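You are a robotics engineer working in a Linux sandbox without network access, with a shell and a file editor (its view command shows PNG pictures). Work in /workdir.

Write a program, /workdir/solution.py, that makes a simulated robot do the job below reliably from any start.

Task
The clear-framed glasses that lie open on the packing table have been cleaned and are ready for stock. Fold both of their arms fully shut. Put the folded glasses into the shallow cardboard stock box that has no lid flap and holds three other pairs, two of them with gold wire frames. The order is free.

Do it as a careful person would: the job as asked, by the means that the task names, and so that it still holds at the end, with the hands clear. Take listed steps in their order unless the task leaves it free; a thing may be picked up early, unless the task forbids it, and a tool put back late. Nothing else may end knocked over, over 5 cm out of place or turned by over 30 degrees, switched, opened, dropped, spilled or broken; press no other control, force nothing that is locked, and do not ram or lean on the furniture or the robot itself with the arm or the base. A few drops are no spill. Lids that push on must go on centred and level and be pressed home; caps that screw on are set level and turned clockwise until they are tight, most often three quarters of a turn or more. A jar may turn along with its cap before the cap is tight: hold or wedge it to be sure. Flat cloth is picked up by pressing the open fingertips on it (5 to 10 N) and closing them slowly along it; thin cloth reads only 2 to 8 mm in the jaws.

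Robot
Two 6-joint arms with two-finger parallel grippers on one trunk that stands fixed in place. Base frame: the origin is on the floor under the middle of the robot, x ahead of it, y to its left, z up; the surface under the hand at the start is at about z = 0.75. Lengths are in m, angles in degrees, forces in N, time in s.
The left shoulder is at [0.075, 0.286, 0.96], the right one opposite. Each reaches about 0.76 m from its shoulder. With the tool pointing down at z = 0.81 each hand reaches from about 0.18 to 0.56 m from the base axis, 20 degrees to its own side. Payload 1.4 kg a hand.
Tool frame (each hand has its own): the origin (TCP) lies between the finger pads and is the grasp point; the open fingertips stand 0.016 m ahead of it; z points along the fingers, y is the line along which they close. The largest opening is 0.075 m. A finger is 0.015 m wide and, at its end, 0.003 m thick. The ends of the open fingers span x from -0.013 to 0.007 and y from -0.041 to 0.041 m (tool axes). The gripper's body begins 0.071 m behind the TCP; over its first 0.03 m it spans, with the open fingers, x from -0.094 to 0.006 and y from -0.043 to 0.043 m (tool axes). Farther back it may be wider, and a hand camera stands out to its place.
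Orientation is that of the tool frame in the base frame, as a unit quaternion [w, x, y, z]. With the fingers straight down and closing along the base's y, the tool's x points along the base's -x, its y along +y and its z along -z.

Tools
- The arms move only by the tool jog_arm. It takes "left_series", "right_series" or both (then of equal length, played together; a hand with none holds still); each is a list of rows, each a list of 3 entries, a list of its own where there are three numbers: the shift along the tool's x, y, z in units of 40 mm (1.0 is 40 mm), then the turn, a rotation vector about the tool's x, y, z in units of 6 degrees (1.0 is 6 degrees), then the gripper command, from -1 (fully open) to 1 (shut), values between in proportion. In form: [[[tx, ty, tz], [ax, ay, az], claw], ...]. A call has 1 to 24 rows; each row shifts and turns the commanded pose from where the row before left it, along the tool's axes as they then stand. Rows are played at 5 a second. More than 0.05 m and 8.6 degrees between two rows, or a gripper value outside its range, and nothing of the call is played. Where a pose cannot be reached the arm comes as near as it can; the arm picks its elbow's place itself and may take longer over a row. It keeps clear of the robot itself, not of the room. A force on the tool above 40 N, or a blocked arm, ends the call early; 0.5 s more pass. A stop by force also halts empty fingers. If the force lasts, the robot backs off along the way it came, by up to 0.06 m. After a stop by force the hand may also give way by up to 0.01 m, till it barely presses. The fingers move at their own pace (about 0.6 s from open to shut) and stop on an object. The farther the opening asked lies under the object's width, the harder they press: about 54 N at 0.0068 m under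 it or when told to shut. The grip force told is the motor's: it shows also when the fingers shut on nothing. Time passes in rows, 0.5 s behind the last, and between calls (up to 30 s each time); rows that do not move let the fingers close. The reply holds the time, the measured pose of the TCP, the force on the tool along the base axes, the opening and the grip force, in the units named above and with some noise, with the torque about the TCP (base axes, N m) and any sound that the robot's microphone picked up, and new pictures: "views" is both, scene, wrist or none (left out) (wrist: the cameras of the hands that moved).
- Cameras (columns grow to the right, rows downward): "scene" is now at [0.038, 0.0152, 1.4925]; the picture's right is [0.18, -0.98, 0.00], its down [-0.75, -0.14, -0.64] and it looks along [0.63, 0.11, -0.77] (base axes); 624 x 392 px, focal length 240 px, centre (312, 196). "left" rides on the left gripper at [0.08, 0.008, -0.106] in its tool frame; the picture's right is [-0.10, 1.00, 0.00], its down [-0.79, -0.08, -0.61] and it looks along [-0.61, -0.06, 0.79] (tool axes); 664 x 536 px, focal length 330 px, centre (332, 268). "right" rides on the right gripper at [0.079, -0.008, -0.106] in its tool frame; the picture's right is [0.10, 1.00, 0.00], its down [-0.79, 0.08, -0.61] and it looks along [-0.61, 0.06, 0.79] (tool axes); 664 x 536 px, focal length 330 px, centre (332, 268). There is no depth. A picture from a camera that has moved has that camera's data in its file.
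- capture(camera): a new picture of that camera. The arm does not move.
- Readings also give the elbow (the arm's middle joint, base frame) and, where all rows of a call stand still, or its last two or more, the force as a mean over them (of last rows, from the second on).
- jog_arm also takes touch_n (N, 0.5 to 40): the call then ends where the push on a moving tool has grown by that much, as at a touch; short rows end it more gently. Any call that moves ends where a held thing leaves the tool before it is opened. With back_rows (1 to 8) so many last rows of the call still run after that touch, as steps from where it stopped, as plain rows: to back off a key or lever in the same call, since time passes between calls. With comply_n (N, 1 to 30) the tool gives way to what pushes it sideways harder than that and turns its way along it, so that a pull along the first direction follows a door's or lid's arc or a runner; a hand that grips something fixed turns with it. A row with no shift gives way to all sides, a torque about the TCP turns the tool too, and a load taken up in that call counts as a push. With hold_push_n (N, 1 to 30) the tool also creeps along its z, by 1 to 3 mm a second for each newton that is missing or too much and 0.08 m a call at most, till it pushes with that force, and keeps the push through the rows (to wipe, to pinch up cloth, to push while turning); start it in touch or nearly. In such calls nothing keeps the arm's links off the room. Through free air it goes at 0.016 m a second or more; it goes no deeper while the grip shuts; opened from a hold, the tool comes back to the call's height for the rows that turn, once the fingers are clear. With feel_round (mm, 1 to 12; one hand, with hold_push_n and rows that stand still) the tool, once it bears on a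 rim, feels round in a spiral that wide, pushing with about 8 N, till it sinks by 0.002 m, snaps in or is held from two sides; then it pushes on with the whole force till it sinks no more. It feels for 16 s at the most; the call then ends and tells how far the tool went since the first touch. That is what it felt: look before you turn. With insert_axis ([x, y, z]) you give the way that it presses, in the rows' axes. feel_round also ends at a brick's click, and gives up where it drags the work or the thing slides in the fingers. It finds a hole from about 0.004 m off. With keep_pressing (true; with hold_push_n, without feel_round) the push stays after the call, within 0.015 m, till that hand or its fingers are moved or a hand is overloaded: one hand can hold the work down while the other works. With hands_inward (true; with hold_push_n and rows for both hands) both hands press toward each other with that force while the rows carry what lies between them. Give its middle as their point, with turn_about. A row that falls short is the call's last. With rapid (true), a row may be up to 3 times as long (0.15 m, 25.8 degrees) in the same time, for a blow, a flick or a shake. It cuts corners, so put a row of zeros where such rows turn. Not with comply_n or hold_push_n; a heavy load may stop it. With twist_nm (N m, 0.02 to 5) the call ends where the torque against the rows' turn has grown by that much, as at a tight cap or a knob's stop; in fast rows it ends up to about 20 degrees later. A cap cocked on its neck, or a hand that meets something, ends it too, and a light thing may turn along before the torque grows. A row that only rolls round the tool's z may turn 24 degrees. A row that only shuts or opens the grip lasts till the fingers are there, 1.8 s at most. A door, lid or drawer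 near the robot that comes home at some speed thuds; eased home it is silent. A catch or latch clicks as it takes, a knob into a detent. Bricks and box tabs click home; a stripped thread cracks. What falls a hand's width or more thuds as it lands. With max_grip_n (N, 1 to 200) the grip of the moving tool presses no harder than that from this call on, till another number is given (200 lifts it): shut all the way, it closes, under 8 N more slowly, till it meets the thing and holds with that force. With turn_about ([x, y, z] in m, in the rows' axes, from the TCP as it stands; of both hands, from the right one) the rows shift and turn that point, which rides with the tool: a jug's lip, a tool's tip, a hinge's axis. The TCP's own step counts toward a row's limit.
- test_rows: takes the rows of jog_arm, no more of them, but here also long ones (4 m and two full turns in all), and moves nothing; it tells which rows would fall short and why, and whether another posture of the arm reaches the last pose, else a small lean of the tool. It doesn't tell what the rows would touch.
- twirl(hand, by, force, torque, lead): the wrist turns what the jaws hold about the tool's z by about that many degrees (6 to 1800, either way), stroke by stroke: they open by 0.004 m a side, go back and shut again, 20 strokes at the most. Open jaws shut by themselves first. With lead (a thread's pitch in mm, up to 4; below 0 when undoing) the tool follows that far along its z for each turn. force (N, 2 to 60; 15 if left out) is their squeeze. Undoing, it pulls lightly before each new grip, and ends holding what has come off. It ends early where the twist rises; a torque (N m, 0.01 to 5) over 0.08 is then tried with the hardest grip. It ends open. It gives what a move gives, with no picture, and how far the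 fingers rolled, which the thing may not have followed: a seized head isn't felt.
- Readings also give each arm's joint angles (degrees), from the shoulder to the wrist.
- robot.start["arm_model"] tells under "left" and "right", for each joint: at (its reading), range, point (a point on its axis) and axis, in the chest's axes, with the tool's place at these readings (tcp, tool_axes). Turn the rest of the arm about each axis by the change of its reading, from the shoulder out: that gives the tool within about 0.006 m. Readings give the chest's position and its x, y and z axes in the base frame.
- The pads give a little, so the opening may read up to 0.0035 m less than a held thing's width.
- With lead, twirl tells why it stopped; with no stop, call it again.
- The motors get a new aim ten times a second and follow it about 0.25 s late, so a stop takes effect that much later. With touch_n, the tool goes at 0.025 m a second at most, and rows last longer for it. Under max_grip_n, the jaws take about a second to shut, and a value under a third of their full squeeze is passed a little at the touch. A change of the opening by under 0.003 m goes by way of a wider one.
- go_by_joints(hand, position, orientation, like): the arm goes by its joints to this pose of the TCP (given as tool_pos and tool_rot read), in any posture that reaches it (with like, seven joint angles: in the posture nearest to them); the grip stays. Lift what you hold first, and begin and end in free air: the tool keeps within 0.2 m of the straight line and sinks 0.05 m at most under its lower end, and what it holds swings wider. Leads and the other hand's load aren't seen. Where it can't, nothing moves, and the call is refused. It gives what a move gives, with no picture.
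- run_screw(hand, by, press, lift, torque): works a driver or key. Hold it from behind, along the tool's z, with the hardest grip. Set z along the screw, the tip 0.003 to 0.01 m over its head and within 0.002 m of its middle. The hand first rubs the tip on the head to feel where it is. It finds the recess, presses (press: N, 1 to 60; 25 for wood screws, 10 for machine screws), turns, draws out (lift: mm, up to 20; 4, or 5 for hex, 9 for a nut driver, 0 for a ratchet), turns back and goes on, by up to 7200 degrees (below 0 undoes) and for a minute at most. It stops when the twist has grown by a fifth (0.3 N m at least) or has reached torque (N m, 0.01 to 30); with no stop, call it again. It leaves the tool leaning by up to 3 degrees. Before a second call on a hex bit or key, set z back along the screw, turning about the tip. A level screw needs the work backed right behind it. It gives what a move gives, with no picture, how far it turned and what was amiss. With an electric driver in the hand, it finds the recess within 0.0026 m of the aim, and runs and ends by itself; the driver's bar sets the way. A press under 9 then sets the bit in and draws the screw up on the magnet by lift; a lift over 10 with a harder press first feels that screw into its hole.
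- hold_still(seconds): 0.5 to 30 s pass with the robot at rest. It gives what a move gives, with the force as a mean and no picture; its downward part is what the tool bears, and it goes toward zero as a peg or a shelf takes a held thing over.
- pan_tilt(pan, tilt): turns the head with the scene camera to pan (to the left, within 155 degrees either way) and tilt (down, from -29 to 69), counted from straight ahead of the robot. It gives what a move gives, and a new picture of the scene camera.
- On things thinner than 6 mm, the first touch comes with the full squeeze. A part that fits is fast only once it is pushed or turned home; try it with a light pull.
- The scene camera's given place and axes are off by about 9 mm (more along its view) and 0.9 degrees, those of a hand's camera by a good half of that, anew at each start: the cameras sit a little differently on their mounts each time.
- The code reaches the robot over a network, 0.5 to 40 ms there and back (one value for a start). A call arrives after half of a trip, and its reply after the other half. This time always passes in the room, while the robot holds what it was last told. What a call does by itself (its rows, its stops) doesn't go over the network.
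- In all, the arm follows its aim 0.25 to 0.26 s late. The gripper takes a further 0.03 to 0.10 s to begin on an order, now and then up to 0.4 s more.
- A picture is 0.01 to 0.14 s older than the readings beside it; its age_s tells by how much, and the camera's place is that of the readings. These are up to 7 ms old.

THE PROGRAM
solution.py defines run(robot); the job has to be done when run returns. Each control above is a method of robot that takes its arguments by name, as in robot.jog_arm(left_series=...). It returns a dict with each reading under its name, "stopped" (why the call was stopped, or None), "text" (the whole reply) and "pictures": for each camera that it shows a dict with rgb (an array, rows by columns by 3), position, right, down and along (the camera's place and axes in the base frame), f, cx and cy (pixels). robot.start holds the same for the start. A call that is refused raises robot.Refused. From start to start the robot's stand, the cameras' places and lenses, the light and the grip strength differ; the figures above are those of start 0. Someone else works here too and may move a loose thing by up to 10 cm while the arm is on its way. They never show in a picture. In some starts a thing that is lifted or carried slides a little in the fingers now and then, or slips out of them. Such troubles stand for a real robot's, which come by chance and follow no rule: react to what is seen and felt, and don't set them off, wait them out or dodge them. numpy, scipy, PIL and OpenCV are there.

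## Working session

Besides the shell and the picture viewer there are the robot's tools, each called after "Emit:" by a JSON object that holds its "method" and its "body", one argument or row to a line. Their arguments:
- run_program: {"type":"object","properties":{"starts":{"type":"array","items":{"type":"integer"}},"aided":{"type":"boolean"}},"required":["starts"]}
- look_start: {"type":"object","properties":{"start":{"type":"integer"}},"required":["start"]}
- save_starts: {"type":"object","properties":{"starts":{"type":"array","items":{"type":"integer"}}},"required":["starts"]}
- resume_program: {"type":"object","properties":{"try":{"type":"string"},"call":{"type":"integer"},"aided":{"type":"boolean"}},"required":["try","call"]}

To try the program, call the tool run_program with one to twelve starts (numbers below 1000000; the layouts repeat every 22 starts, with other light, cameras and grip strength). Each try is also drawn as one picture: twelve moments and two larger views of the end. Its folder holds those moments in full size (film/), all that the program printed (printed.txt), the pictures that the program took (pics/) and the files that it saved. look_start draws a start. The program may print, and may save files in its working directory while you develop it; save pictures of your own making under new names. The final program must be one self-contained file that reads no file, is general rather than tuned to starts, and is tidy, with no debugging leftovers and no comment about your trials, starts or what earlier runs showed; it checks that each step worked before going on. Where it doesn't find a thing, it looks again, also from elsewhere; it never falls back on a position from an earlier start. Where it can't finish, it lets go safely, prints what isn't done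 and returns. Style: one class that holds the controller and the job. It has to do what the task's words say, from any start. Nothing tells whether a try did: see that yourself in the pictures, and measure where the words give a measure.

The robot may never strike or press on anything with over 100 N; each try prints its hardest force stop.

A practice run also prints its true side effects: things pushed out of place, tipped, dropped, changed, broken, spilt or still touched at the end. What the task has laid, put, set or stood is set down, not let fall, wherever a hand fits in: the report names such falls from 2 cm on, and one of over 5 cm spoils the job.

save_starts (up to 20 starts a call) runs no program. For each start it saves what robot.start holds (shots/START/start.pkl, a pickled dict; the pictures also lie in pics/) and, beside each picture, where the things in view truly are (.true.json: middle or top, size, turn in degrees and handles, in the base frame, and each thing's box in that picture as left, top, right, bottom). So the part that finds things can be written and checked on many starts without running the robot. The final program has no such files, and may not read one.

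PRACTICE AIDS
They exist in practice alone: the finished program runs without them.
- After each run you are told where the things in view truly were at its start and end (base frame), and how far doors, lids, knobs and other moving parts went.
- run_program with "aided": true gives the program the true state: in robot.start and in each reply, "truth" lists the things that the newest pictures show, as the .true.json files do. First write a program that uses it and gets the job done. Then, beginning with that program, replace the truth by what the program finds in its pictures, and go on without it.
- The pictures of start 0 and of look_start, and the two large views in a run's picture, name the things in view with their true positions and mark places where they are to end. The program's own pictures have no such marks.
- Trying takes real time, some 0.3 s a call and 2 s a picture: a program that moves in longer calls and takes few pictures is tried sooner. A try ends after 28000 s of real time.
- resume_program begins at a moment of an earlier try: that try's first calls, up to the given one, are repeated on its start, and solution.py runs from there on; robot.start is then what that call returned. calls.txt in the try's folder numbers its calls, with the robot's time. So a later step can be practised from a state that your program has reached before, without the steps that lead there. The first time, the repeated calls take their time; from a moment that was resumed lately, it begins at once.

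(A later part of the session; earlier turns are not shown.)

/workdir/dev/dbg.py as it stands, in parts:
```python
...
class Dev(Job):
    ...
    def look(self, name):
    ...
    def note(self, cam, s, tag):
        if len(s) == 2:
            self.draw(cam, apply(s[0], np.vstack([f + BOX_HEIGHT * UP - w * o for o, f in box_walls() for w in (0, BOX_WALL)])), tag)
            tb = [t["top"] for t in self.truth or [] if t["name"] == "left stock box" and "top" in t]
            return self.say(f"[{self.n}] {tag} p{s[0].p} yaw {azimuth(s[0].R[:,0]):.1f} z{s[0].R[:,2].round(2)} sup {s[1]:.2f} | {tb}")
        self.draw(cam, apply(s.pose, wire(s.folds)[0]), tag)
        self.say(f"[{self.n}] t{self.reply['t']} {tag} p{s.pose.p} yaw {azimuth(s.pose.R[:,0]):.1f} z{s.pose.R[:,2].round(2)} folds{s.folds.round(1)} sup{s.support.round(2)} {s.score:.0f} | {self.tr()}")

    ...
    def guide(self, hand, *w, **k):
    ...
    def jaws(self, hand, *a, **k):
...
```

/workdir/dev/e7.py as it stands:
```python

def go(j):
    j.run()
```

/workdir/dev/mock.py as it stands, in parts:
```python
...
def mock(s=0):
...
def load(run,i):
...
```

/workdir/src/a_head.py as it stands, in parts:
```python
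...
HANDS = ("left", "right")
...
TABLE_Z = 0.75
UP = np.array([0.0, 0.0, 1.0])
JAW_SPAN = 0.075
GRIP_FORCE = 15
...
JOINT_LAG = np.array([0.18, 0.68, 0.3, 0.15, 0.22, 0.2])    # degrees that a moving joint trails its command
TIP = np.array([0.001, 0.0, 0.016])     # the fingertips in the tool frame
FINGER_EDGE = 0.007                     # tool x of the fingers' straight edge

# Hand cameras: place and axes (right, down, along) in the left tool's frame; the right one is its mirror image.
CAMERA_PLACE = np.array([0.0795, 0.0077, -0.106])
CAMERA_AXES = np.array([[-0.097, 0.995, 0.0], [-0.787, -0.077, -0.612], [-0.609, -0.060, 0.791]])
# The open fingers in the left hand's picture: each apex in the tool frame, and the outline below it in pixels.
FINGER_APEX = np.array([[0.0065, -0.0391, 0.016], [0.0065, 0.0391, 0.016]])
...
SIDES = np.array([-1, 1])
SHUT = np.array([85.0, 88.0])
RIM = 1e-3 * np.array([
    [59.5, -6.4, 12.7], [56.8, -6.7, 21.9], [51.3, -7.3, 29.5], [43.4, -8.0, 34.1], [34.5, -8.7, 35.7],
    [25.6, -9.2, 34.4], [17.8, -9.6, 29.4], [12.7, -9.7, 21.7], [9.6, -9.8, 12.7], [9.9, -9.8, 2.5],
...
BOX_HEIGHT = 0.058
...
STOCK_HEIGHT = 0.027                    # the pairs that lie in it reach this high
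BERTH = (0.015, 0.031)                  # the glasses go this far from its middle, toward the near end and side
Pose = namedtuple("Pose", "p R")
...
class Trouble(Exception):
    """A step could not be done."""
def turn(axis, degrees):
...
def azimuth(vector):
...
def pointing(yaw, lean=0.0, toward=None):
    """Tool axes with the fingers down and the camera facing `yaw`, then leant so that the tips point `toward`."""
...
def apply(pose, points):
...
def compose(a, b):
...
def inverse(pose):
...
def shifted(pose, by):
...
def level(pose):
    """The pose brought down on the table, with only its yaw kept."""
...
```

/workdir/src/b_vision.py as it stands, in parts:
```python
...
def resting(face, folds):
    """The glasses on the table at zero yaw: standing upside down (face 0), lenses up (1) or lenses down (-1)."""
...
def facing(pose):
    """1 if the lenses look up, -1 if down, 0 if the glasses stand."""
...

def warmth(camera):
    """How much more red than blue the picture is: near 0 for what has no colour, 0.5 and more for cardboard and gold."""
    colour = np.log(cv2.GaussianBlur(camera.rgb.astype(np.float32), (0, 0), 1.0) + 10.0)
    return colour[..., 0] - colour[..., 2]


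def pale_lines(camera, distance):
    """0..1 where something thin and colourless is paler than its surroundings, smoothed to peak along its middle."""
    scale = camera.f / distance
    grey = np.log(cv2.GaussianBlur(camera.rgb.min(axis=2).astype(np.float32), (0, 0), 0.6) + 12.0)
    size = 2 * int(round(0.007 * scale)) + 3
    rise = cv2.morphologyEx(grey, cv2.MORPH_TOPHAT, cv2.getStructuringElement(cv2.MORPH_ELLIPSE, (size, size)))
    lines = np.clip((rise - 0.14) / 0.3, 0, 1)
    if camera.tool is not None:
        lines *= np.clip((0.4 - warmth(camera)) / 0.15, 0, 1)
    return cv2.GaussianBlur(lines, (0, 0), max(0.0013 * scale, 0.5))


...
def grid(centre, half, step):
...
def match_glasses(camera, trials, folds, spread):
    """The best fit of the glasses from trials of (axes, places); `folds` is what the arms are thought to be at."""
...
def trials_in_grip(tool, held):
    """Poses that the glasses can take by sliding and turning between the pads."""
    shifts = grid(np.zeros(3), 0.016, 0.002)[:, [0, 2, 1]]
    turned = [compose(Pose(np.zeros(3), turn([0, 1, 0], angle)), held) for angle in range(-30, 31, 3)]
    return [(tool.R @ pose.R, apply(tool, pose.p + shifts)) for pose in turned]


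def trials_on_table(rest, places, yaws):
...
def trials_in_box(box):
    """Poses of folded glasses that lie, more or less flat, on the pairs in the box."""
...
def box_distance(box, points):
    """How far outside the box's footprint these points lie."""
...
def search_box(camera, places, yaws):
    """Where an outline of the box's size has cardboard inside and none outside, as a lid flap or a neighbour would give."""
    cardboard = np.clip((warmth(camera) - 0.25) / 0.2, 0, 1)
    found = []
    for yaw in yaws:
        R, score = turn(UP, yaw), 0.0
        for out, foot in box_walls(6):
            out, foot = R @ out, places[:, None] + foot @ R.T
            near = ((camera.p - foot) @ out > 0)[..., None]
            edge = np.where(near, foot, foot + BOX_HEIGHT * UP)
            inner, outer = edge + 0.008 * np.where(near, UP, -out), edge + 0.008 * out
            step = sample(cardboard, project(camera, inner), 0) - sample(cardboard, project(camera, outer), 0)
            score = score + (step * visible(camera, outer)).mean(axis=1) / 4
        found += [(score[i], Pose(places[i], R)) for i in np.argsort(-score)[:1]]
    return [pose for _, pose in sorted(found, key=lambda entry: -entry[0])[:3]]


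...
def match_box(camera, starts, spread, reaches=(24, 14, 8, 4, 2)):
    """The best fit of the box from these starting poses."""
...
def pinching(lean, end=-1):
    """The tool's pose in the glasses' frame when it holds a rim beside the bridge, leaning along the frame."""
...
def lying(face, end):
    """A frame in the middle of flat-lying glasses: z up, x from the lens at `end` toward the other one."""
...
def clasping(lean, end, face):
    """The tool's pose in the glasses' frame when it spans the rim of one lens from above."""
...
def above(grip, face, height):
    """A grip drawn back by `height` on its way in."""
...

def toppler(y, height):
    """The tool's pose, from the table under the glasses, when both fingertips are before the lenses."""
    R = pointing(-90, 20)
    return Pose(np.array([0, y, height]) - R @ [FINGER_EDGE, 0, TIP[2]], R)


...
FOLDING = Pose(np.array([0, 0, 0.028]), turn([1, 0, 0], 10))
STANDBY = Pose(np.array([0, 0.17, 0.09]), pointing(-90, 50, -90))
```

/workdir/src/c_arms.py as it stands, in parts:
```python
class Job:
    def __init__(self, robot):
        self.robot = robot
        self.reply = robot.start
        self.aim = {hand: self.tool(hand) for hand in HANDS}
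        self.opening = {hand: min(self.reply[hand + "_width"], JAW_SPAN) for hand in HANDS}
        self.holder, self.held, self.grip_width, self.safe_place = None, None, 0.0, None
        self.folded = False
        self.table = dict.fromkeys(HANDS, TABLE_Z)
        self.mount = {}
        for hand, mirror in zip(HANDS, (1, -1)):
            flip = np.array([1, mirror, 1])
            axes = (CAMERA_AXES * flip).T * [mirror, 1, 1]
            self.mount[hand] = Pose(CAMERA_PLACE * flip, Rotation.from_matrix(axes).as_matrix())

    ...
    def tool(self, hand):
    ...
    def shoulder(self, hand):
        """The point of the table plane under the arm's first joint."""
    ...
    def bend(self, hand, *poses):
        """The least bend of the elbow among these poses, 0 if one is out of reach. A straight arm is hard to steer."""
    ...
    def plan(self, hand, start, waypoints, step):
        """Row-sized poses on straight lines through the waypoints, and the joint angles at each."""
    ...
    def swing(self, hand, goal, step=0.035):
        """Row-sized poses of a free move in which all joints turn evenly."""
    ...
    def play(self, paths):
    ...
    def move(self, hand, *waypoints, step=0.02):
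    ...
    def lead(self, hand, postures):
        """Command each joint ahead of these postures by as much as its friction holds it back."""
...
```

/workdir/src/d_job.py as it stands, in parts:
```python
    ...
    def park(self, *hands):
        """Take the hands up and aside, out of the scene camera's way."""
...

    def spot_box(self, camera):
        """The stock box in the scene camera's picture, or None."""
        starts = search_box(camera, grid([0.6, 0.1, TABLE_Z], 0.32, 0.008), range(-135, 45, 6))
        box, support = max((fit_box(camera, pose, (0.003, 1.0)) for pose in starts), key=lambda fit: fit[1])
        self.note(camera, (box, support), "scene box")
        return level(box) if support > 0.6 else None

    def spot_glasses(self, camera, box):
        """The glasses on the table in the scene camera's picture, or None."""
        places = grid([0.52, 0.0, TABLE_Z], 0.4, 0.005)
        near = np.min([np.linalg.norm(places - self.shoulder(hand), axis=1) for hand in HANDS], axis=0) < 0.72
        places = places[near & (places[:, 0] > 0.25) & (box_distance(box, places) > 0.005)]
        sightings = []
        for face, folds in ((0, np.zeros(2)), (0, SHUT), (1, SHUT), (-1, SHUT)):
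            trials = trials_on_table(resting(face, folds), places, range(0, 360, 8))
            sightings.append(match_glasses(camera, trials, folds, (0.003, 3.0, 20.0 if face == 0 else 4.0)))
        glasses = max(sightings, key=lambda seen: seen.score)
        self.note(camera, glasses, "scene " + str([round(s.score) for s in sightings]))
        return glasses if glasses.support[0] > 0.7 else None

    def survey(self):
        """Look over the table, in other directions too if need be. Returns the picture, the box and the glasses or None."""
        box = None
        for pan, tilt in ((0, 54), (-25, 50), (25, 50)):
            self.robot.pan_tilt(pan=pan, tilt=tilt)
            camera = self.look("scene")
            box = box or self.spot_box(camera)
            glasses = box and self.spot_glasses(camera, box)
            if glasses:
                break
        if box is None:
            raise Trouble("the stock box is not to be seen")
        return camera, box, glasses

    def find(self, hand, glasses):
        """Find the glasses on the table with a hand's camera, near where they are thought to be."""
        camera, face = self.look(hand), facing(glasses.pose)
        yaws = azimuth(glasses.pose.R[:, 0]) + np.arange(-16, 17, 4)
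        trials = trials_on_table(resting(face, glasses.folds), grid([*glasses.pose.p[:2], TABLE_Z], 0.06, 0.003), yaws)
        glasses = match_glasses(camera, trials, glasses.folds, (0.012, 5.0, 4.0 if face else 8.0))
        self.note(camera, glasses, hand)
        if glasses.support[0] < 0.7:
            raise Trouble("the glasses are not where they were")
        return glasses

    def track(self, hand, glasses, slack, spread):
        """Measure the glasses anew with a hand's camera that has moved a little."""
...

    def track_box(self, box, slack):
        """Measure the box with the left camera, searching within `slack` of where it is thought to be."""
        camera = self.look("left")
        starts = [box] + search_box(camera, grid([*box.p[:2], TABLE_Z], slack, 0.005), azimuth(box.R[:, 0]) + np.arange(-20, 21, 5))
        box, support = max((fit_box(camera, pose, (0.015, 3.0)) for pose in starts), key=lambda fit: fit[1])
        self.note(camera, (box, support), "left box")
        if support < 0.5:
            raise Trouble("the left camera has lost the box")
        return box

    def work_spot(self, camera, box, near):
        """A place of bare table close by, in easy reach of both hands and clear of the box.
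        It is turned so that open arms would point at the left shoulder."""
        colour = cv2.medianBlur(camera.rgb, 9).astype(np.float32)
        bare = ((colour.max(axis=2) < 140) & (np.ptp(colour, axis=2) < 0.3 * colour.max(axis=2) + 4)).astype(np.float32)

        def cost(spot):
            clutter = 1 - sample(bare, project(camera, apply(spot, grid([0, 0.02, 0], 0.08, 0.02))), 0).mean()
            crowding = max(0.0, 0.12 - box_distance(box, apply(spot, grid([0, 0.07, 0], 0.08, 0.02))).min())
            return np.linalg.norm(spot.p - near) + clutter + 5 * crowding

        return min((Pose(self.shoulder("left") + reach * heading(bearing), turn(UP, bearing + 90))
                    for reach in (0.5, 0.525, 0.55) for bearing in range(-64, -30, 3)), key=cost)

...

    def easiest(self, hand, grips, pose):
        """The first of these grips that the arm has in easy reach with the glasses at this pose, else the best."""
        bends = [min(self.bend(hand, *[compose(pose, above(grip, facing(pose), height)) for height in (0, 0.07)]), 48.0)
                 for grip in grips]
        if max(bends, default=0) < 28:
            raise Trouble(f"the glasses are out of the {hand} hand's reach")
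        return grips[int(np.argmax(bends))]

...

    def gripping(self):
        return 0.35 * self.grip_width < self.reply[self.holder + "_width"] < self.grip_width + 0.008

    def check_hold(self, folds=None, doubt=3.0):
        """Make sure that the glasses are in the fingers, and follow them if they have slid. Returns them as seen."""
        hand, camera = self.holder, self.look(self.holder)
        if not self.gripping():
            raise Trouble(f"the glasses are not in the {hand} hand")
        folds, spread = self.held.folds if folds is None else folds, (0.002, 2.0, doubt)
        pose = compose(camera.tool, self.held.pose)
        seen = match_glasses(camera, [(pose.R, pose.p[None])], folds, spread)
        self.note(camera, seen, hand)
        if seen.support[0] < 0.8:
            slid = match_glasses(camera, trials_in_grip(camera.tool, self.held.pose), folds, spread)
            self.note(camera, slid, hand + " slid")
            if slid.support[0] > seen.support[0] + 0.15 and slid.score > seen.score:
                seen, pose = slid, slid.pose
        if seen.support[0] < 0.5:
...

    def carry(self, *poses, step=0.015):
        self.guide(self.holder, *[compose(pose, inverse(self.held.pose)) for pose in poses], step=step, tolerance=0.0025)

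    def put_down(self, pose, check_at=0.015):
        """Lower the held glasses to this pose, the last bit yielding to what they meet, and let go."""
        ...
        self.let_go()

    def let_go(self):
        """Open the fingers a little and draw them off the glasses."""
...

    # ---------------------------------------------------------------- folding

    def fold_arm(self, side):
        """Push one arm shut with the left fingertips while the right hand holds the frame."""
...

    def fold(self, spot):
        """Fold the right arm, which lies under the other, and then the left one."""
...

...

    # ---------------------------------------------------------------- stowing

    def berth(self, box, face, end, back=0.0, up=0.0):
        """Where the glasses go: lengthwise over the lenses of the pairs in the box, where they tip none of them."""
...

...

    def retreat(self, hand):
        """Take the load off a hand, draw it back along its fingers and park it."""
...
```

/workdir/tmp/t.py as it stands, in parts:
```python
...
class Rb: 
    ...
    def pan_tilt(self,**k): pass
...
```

```bash
cd /workdir && python3 - <<'E'
s=open('src/b_vision.py').read()
old=s[s.index('def warmth('):s.index('def pale_lines(')]
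new='''def warmth(camera):
    """How much more red than blue the picture is: 0 for grey things, 0.5 and more for cardboard and gold."""
    colour = np.log(cv2.GaussianBlur(camera.rgb.astype(np.float32), (0, 0), 1.0) + 10.0)
    red = colour[..., 0] - colour[..., 2]
    grey = (np.abs(red) < 0.3) & (colour.max(axis=2) < np.log(120)) & (colour.max(axis=2) > np.log(45))
    return red - (np.median(red[grey]) if grey.any() else 0.0)


'''
s=s.replace(old,new)
s=s.replace('''lines *= np.clip((0.4 - warmth(camera)) / 0.15, 0, 1)''','''lines *= np.clip((0.38 - warmth(camera)) / 0.15, 0, 1)''')
s=s.replace('''np.clip((warmth(camera) - 0.25) / 0.2, 0, 1)''','''np.clip((warmth(camera) - 0.2) / 0.2, 0, 1)''')
s=s.replace('''    """The tool's pose, from the table under the glasses, when both fingertips are before the lenses."""
    R = pointing(-90, 20)
''','''    """The tool's pose, from the table under standing glasses, when both fingers overhang the lenses."""
    R = pointing(-90, 42)
''')
s=s.replace('''def toppler(y, height):''','''def footing(glasses):
    """The frame on the table under the glasses."""
    return Pose(glasses.pose.p - resting(facing(glasses.pose), glasses.folds).p, turn(UP, azimuth(glasses.pose.R[:, 0])))


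def toppler(y, height):''')
s=s.replace('''    shifts = grid(np.zeros(3), 0.016, 0.002)[:, [0, 2, 1]]
    turned = [compose(Pose(np.zeros(3), turn([0, 1, 0], angle)), held) for angle in range(-30, 31, 3)]''','''    shifts = grid(np.zeros(3), 0.014, 0.002)[:, [0, 2, 1]]
    turned = [compose(Pose(np.zeros(3), turn([0, 1, 0], angle)), held) for angle in range(-21, 22, 3)]''')
open('src/b_vision.py','w').write(s)

s=open('src/a_head.py').read()
s=s.replace('''FINGER_EDGE = 0.007                     # tool x of the fingers' straight edge
''','''FINGER_EDGE = 0.007                     # tool x of the fingers' straight edge
# Outermost points of the open hand: fingers, body and camera.
HAND_POINTS = np.array([[x, side * y, z] for side in (-1, 1) for x, y, z in (
    (0.0, 0.038, 0.016), (0.007, 0.044, -0.015), (-0.025, 0.044, -0.015), (0.007, 0.052, -0.04), (-0.045, 0.052, -0.04),
    (0.007, 0.06, -0.07), (-0.09, 0.05, -0.07), (0.1, 0.022, -0.11))])
''')
open('src/a_head.py','w').write(s)

s=open('src/c_arms.py').read()
s=s.replace("        self.folded = False\n","        self.box, self.folded = None, False\n")
open('src/c_arms.py','w').write(s)

s=open('src/d_job.py').read()
def swap(a,b,new):
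    global s
    i=s.index(a); j=s.index(b,i); s=s[:i]+new+s[j:]
swap('    def spot_box(','    def find(','''    def spot_box(self, camera):
        """The stock box in the scene camera's picture, or None."""
        box = match_box(camera, search_box(camera, grid([0.6, 0.1, TABLE_Z], 0.32, 0.008), range(-135, 45, 6)), (0.003, 1.0))
        self.note(camera, box, "scene box")
        return level(box.pose) if box.support > 0.7 else None

    def spot_glasses(self, camera):
        """The glasses on the table in the scene camera's picture, or None."""
        places = grid([0.52, 0.0, TABLE_Z], 0.4, 0.005)
        near = np.min([np.linalg.norm(places - self.shoulder(hand), axis=1) for hand in HANDS], axis=0) < 0.72
        places = places[near & (places[:, 0] > 0.25) & (box_distance(self.box, places) > 0.005)]
        sightings = []
        for face, folds in ((0, np.zeros(2)), (0, SHUT), (1, SHUT), (-1, SHUT)):
            trials = trials_on_table(resting(face, folds), places, range(0, 360, 8))
            sightings.append(match_glasses(camera, trials, folds, (0.003, 3.0, 20.0 if face == 0 else 4.0)))
        glasses = max(sightings, key=lambda seen: seen.score)
        self.note(camera, glasses, "scene " + str([round(s.score) for s in sightings]))
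        return glasses if glasses.support[0] > 0.7 else None

    def survey(self):
        """Look over the table, in other directions too if need be. Returns the picture, and the glasses or None."""
        self.box = None
        for pan, tilt in ((0, 54), (-25, 50), (25, 50)):
            self.robot.pan_tilt(pan=pan, tilt=tilt)
            camera = self.look("scene")
            self.box = self.box or self.spot_box(camera)
            glasses = self.box and self.spot_glasses(camera)
            if glasses:
                break
        if self.box is None:
            raise Trouble("the stock box is not to be seen")
        return camera, glasses

''')
swap('    def track_box(','    def work_spot(','''    def find_box(self, camera):
        """Measure the box in a picture of the left camera that shows its near wall."""
        starts = [shifted(self.box, shift) for height in (-0.012, 0, 0.012) for shift in grid(height * UP, 0.045, 0.015)]
        box = match_box(camera, starts, (0.015, 3.0))
        self.note(camera, box, "left box")
        if box.support < 0.74:
            raise Trouble("the stock box is not where it was")
        self.box = box.pose

    def track_box(self, camera):
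        """Follow the box in a picture of the left camera after a short move."""
        box = match_box(camera, [self.box], (0.004, 1.2), (8, 5, 3, 2))
        self.note(camera, box, "left box")
        if box.support < 0.6:
            raise Trouble("the left camera has lost the stock box")
        self.box = box.pose

''')
s=s.replace("def work_spot(self, camera, box, near):","def work_spot(self, camera, near):").replace("0.12 - box_distance(box, apply","0.12 - box_distance(self.box, apply")
swap('    def easiest(','    def gripping(','''    def ease(self, hand, frame, *poses):
        """How easily the hand gets to these poses in that frame: the elbow's least bend, or 0 if the box is in the way."""
        poses = [compose(frame, pose) for pose in poses]
        points = np.vstack([apply(pose, HAND_POINTS) for pose in poses])
        low = points[points[:, 2] < TABLE_Z + BOX_HEIGHT + 0.008]
        return 0.0 if (box_distance(self.box, low) < 0.006).any() else min(self.bend(hand, *poses), EASY_BEND)

    def easiest(self, hand, grips, pose):
        """The first of these grips that is in easy reach with the glasses at this pose, else the best, or None."""
        ease = [self.ease(hand, pose, grip, above(grip, facing(pose), 0.07)) for grip in grips]
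        return grips[int(np.argmax(ease))] if max(ease, default=0) > LEAST_BEND else None

    def take(self, hand, glasses, grips):
        """Come down on the glasses under the hand's camera, grip them in one of these ways and lift them."""
        face, grip = facing(glasses.pose), self.easiest(hand, grips, glasses.pose)
        self.opening[hand] = 0.068 if face else 0.03
        self.play({hand: self.swing(hand, compose(glasses.pose, above(grip, face, 0.07)))})
        glasses = self.find(hand, glasses)
        grip = self.easiest(hand, grips, glasses.pose) or grip
        for height, spread in ((0.05, 0.012), (0.024, 0.005), (0.006, 0.003)):
            self.guide(hand, compose(glasses.pose, above(grip, face, height)))
            glasses = self.track(hand, glasses, 0.012, (spread, 500 * spread, 4.0))
        self.guide(hand, compose(glasses.pose, grip))
        self.table[hand] = footing(glasses).p[2]
        place = compose(inverse(self.tool(hand)), glasses.pose).p
        self.held = glasses._replace(pose=Pose(np.array([place[0], inverse(grip).p[1], place[2]]), grip.R.T), score=0.0)
        self.holder, self.grip_width, self.safe_place = hand, 0.046 if face else 0.004, glasses.pose
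        self.jaws(hand, 0.0, GRIP_FORCE)
        self.carry(shifted(self.check_hold().pose, 0.014 * UP))
        return self.check_hold()

''')
swap('    def check_hold(','    def carry(','''    def check_hold(self, folds=None, doubt=3.0, camera=None):
        """Make sure that the glasses are in the fingers, and follow them if they have slid. Returns them as seen."""
        hand, camera = self.holder, camera or self.look(self.holder)
        if not self.gripping():
            raise Trouble(f"the glasses are not in the {hand} hand")
        folds, spread = self.held.folds if folds is None else folds, (0.002, 2.0, doubt)
        pose = compose(camera.tool, self.held.pose)
        seen = match_glasses(camera, [(pose.R, pose.p[None])], folds, spread)
        self.note(camera, seen, hand)
        if seen.support[0] < 0.8:
            slid = match_glasses(camera, trials_in_grip(camera.tool, self.held.pose), folds, spread)
            self.note(camera, slid, hand + " slid")
            if slid.support[0] > max(seen.support[0] + 0.15, 0.85) and slid.score > max(seen.score, 0.8 * self.held.score):
                seen, pose = slid, slid.pose
        if seen.support[0] < 0.4:
            raise Trouble(f"the {hand} camera has lost the glasses")
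        score = seen.score if seen.support[0] > 0.85 else self.held.score
        self.held = seen._replace(pose=compose(inverse(camera.tool), pose), score=score)
        return seen._replace(pose=pose)

''')
swap('    def put_down(','    def let_go(','''    def put_down(self, pose):
        """Lower the held glasses to this pose, the last bit yielding to what they meet, and let go."""
        self.carry(shifted(pose, 0.015 * UP))
        self.check_hold()
        self.carry(shifted(pose, 0.005 * UP), step=0.008)
        lowered = compose(pose, inverse(self.held.pose))
        self.lead(self.holder, self.plan(self.holder, self.tool(self.holder), [lowered], 0.003)[1])
        self.let_go()

''')
s=s.replace('''    # ---------------------------------------------------------------- folding
''','''    def fetch(self, glasses, spot, yaw):
        """Bring glasses that lie awkwardly to the work spot, and turn them as near to this yaw as a hand can."""
        face = facing(glasses.pose)
        grips = [clasping(lean, end, face) if face else pinching(lean, end)
                 for lean in (range(26, 57, 6) if face else range(15, 56, 10)) for end in (-1, 1)]
        usable = {hand: [grip for grip in grips if self.easiest(hand, [grip], glasses.pose)] for hand in HANDS}
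        for twist, flip, hand in itertools.product((0, 20, -20, 40, -40, 70, -70, 100, -100), (0, 180 * abs(face)), HANDS):
            goal = compose(Pose(spot.p, turn(UP, yaw + twist + flip)), resting(face, glasses.folds))
            grips = [grip for grip in usable[hand] if self.ease(hand, goal, grip, above(grip, face, 0.07)) >= EASY_BEND]
            if grips:
                glasses = self.take(hand, glasses, grips)
                goal = shifted(goal, (self.table[hand] - TABLE_Z) * UP)
                self.carry(shifted(glasses.pose, 0.02 * UP), shifted(goal, 0.03 * UP), step=0.02)
                self.put_down(goal)
                return self.park(hand)
        raise Trouble("the glasses are out of reach")

    # ---------------------------------------------------------------- folding
''')
swap('    def fold(self','    # ---------------------------------------------------------------- stowing','''    def fold(self, glasses, spot):
        """Hold the frame at the work spot; fold the right arm, which lies under the other, and then the left one."""
        self.take("right", glasses, FOLDING_GRIPS)
        spot = shifted(spot, (self.table["right"] - TABLE_Z) * UP)
        self.carry(compose(spot, FOLDING))
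        self.safe_place = compose(spot, resting(0, self.held.folds))
        self.opening["left"] = 0.0
        self.play({"left": self.swing("left", compose(compose(spot, FOLDING), STANDBY))})
        for side in (1, -1, 1, -1):
            if self.check_hold(doubt=6.0).folds[(side + 1) // 2] < NEARLY_SHUT[(side + 1) // 2]:
                self.fold_arm(side)
        self.move("left", shifted(self.aim["left"], spot.R @ [0, 0.04, 0.04]))
        self.park("left")
        self.confirm_shut(self.check_hold(doubt=6.0))
        standing = compose(Pose(spot.p, turn(UP, azimuth(spot.p - self.shoulder("right")) + 100)), resting(0, SHUT))
        self.carry(shifted(standing, 0.022 * UP), step=0.02)
        self.put_down(standing)
        self.topple("right", self.held._replace(pose=standing))

    def confirm_shut(self, glasses):
        self.folded = (glasses.folds >= NEARLY_SHUT).all()
        if not self.folded:
            raise Trouble("the arms of the glasses are not fully shut")

    def topple(self, hand, glasses):
        """Nudge the standing, folded glasses over onto their arms, lenses up."""
        self.opening[hand] = 0.066
        self.play({hand: self.swing(hand, compose(footing(glasses), toppler(0.03, 0.09)))})
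        glasses = self.find(hand, glasses)
        for height in (0.065, 0.035):
            self.guide(hand, compose(footing(glasses), toppler(-0.028, height)), step=0.015)
            glasses = self.track(hand, glasses, 0.012, (0.005, 3.0, 3.0))
        self.confirm_shut(glasses)
        self.guide(hand, compose(footing(glasses), toppler(-0.02, 0.026)))
        self.guide(hand, compose(footing(glasses), toppler(0.03, 0.026)), step=0.005, tolerance=0.005)
        self.move(hand, shifted(self.aim[hand], 0.07 * UP))
        self.park(hand)

''')
swap('    def berth(','    def retreat(','''    def berth(self, face, end, back=0.0, up=0.0):
        """Where the glasses go: lengthwise over the lenses of the pairs in the box, where they tip none of them."""
        along, across = np.sign(apply(inverse(self.box), self.shoulder("left"))[:2])
        thickness = 0.02 if face > 0 else 0.004
        place = np.array([(BERTH[0] + back) * along, BERTH[1] * across, STOCK_HEIGHT + thickness + up])
        return compose(compose(self.box, Pose(place, turn(UP, 90 + 90 * along))), inverse(lying(face, end)))

    def stowing_grips(self, face):
        """The grips on flat-lying glasses with which the left hand gets them into the box."""
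        bends = {(lean, end): self.bend("left", *[compose(self.berth(face, end, 0, up), clasping(lean, end, face)) for up in (0, 0.05)])
                 for lean in (32, 38, 44, 50, 56) for end in (1, -1)}
        least = max(min(max(bends.values()), 45), LEAST_BEND)
        return [clasping(*way, face) for way, bend in bends.items() if bend >= least]

    def stow(self, glasses, grips):
        """Take the flat-lying glasses by the rim of a lens and lay them into the box."""
        face = facing(glasses.pose)
        glasses = self.take("left", glasses, grips)
        self.confirm_shut(glasses)
        end = np.sign(inverse(self.held.pose).p[0])
        self.carry(Pose(np.r_[glasses.pose.p[:2], self.berth(face, end, 0, 0.055).p[2]], glasses.pose.R))
        self.check_hold()
        for back, up, measure in ((0.11, 0.055, self.find_box), (0.01, 0.04, self.track_box)):
            self.carry(self.berth(face, end, back, up), step=0.02)
            camera = self.look("left")
            self.check_hold(camera=camera)
            measure(camera)
        self.put_down(self.berth(face, end))

    def inspect(self):
        """Look into the box with the left camera. Are the glasses lying in it?"""
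        along = np.sign(apply(inverse(self.box), self.shoulder("left"))[0])
        self.opening["left"] = JAW_SPAN
        views = [compose(self.box, Pose(np.array([back * along, 0, 0.17]), pointing(90 + 90 * along, lean)))
                 for lean, back in itertools.product((25, 35, 45), (0.13, 0.17))]
        for view in [view for view in views if self.bend("left", view) > 35][:2]:
            self.play({"left": self.swing("left", view)})
            camera = self.look("left")
            self.find_box(camera)
            seen = match_glasses(camera, trials_in_box(self.box), SHUT, (0.008, 8.0, 4.0))
            self.note(camera, seen, "inspect")
            if seen.support[0] > 0.8 and seen.support[1:].min() > 0.6:
                self.park("left")
                return True
        self.park("left")
        return False

    # ---------------------------------------------------------------- the job

    def advance(self):
        """Do the next step that the state of things calls for. Returns whether the job is done."""
        camera, glasses = self.survey()
        if glasses is None:
            if self.folded and self.inspect():
                return True
            raise Trouble("the glasses are not to be seen")
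        spot, face = self.work_spot(camera, glasses.pose.p), facing(glasses.pose)
        yaw = azimuth(spot.R[:, 0])
        if face:
            grips = self.stowing_grips(face)
            if not grips:
                raise Trouble("the stock box is out of reach")
            if self.easiest("left", grips, glasses.pose):
                self.stow(glasses, grips)
                return self.inspect()
            self.fetch(glasses, spot, yaw + 90)
            return False
        for hand in ("right", "left"):
            if self.folded and self.ease(hand, footing(glasses), toppler(-0.03, 0.09), toppler(-0.03, 0.02), toppler(0.03, 0.02)) > 40:
                self.topple(hand, glasses)
                return False
        if self.easiest("right", FOLDING_GRIPS, glasses.pose):
            self.fold(glasses, spot)
        else:
            self.fetch(glasses, spot, yaw)
        return False

''')
open('src/d_job.py','w').write(s)

s=open('src/b_vision.py').read()
s=s.replace('''STANDBY = Pose(np.array([0, 0.17, 0.09]), pointing(-90, 50, -90))
''','''STANDBY = Pose(np.array([0, 0.17, 0.09]), pointing(-90, 50, -90))
FOLDING_GRIPS = [pinching(lean) for lean in (15, 20, 25, 30)]
''')
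open('src/b_vision.py','w').write(s)
s=open('src/a_head.py').read()
s=s.replace('''SHUT = np.array([85.0, 88.0])
''','''SHUT = np.array([85.0, 88.0])
NEARLY_SHUT = SHUT - 4                  # as near to shut as the cameras can tell
''')
s=s.replace('''TIP = np''','''EASY_BEND, LEAST_BEND = 48.0, 30.0      # degrees of the elbow: a straighter arm is hard to steer
TIP = np''',1)
open('src/a_head.py','w').write(s)

s=open('dev/dbg.py').read()
s=s.replace("if len(s) == 2:","if len(s) == 3:")
s=s.replace('''folds{s.folds.round(1)} sup''','''x{s.pose.R[2,0]:.2f} folds{s.folds.round(1)} sup''')
open('dev/dbg.py','w').write(s)
E
cat src/*.py dev/dbg.py dev/e7.py > solution.py; python3 -m pyflakes solution.py 2>&1 | head; cat > dev/t1.py <<'E'
exec(open('/workdir/dev/mock.py').read())
import time
for run,i in (('022_start0',3),('022_start1',59),('022_start2',35),('022_start2',38),('022_start3',3)):
    j=mock(int(run[-1])); cam,t=load(run,i); t0=time.time()
    j.box=j.spot_box(cam); g=j.spot_glasses(cam); f=facing(g.pose)
    print(run,j.box.p,g.pose.p,f,j.easiest('right',FOLDING_GRIPS,g.pose) is not None,[j.ease(h,footing(g),toppler(-0.03, 0.09), toppler(-0.03, 0.02), toppler(0.03, 0.02)) for h in HANDS],len(j.stowing_grips(1)),f and j.easiest('left',j.stowing_grips(1),g.pose) is not None,time.time()-t0)
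E
python3 dev/t1.py
```

```text
python3.13: No module named pyflakes
022_start0 [0.718 0.08  0.75 ] [ 0.586 -0.178  0.757] 0 True [0.0, 48.0] 4 0 7.382731914520264
022_start1 [0.706 0.154 0.75 ] [ 0.455 -0.098  0.757] 1 False [0.0, 48.0] 8 True 6.669657468795776
022_start2 [0.626 0.162 0.75 ] [ 0.413 -0.113  0.754] 0 True [np.float64(27.00864649231065), 48.0] 10 0 7.28143310546875
022_start2 [0.626 0.162 0.75 ] [ 0.405 -0.107  0.757] 1 False [0.0, 48.0] 10 True 7.588614225387573
022_start3 [0.675 0.13  0.75 ] [ 0.543 -0.119  0.758] 0 True [0.0, 48.0] 10 0 7.519096612930298
```

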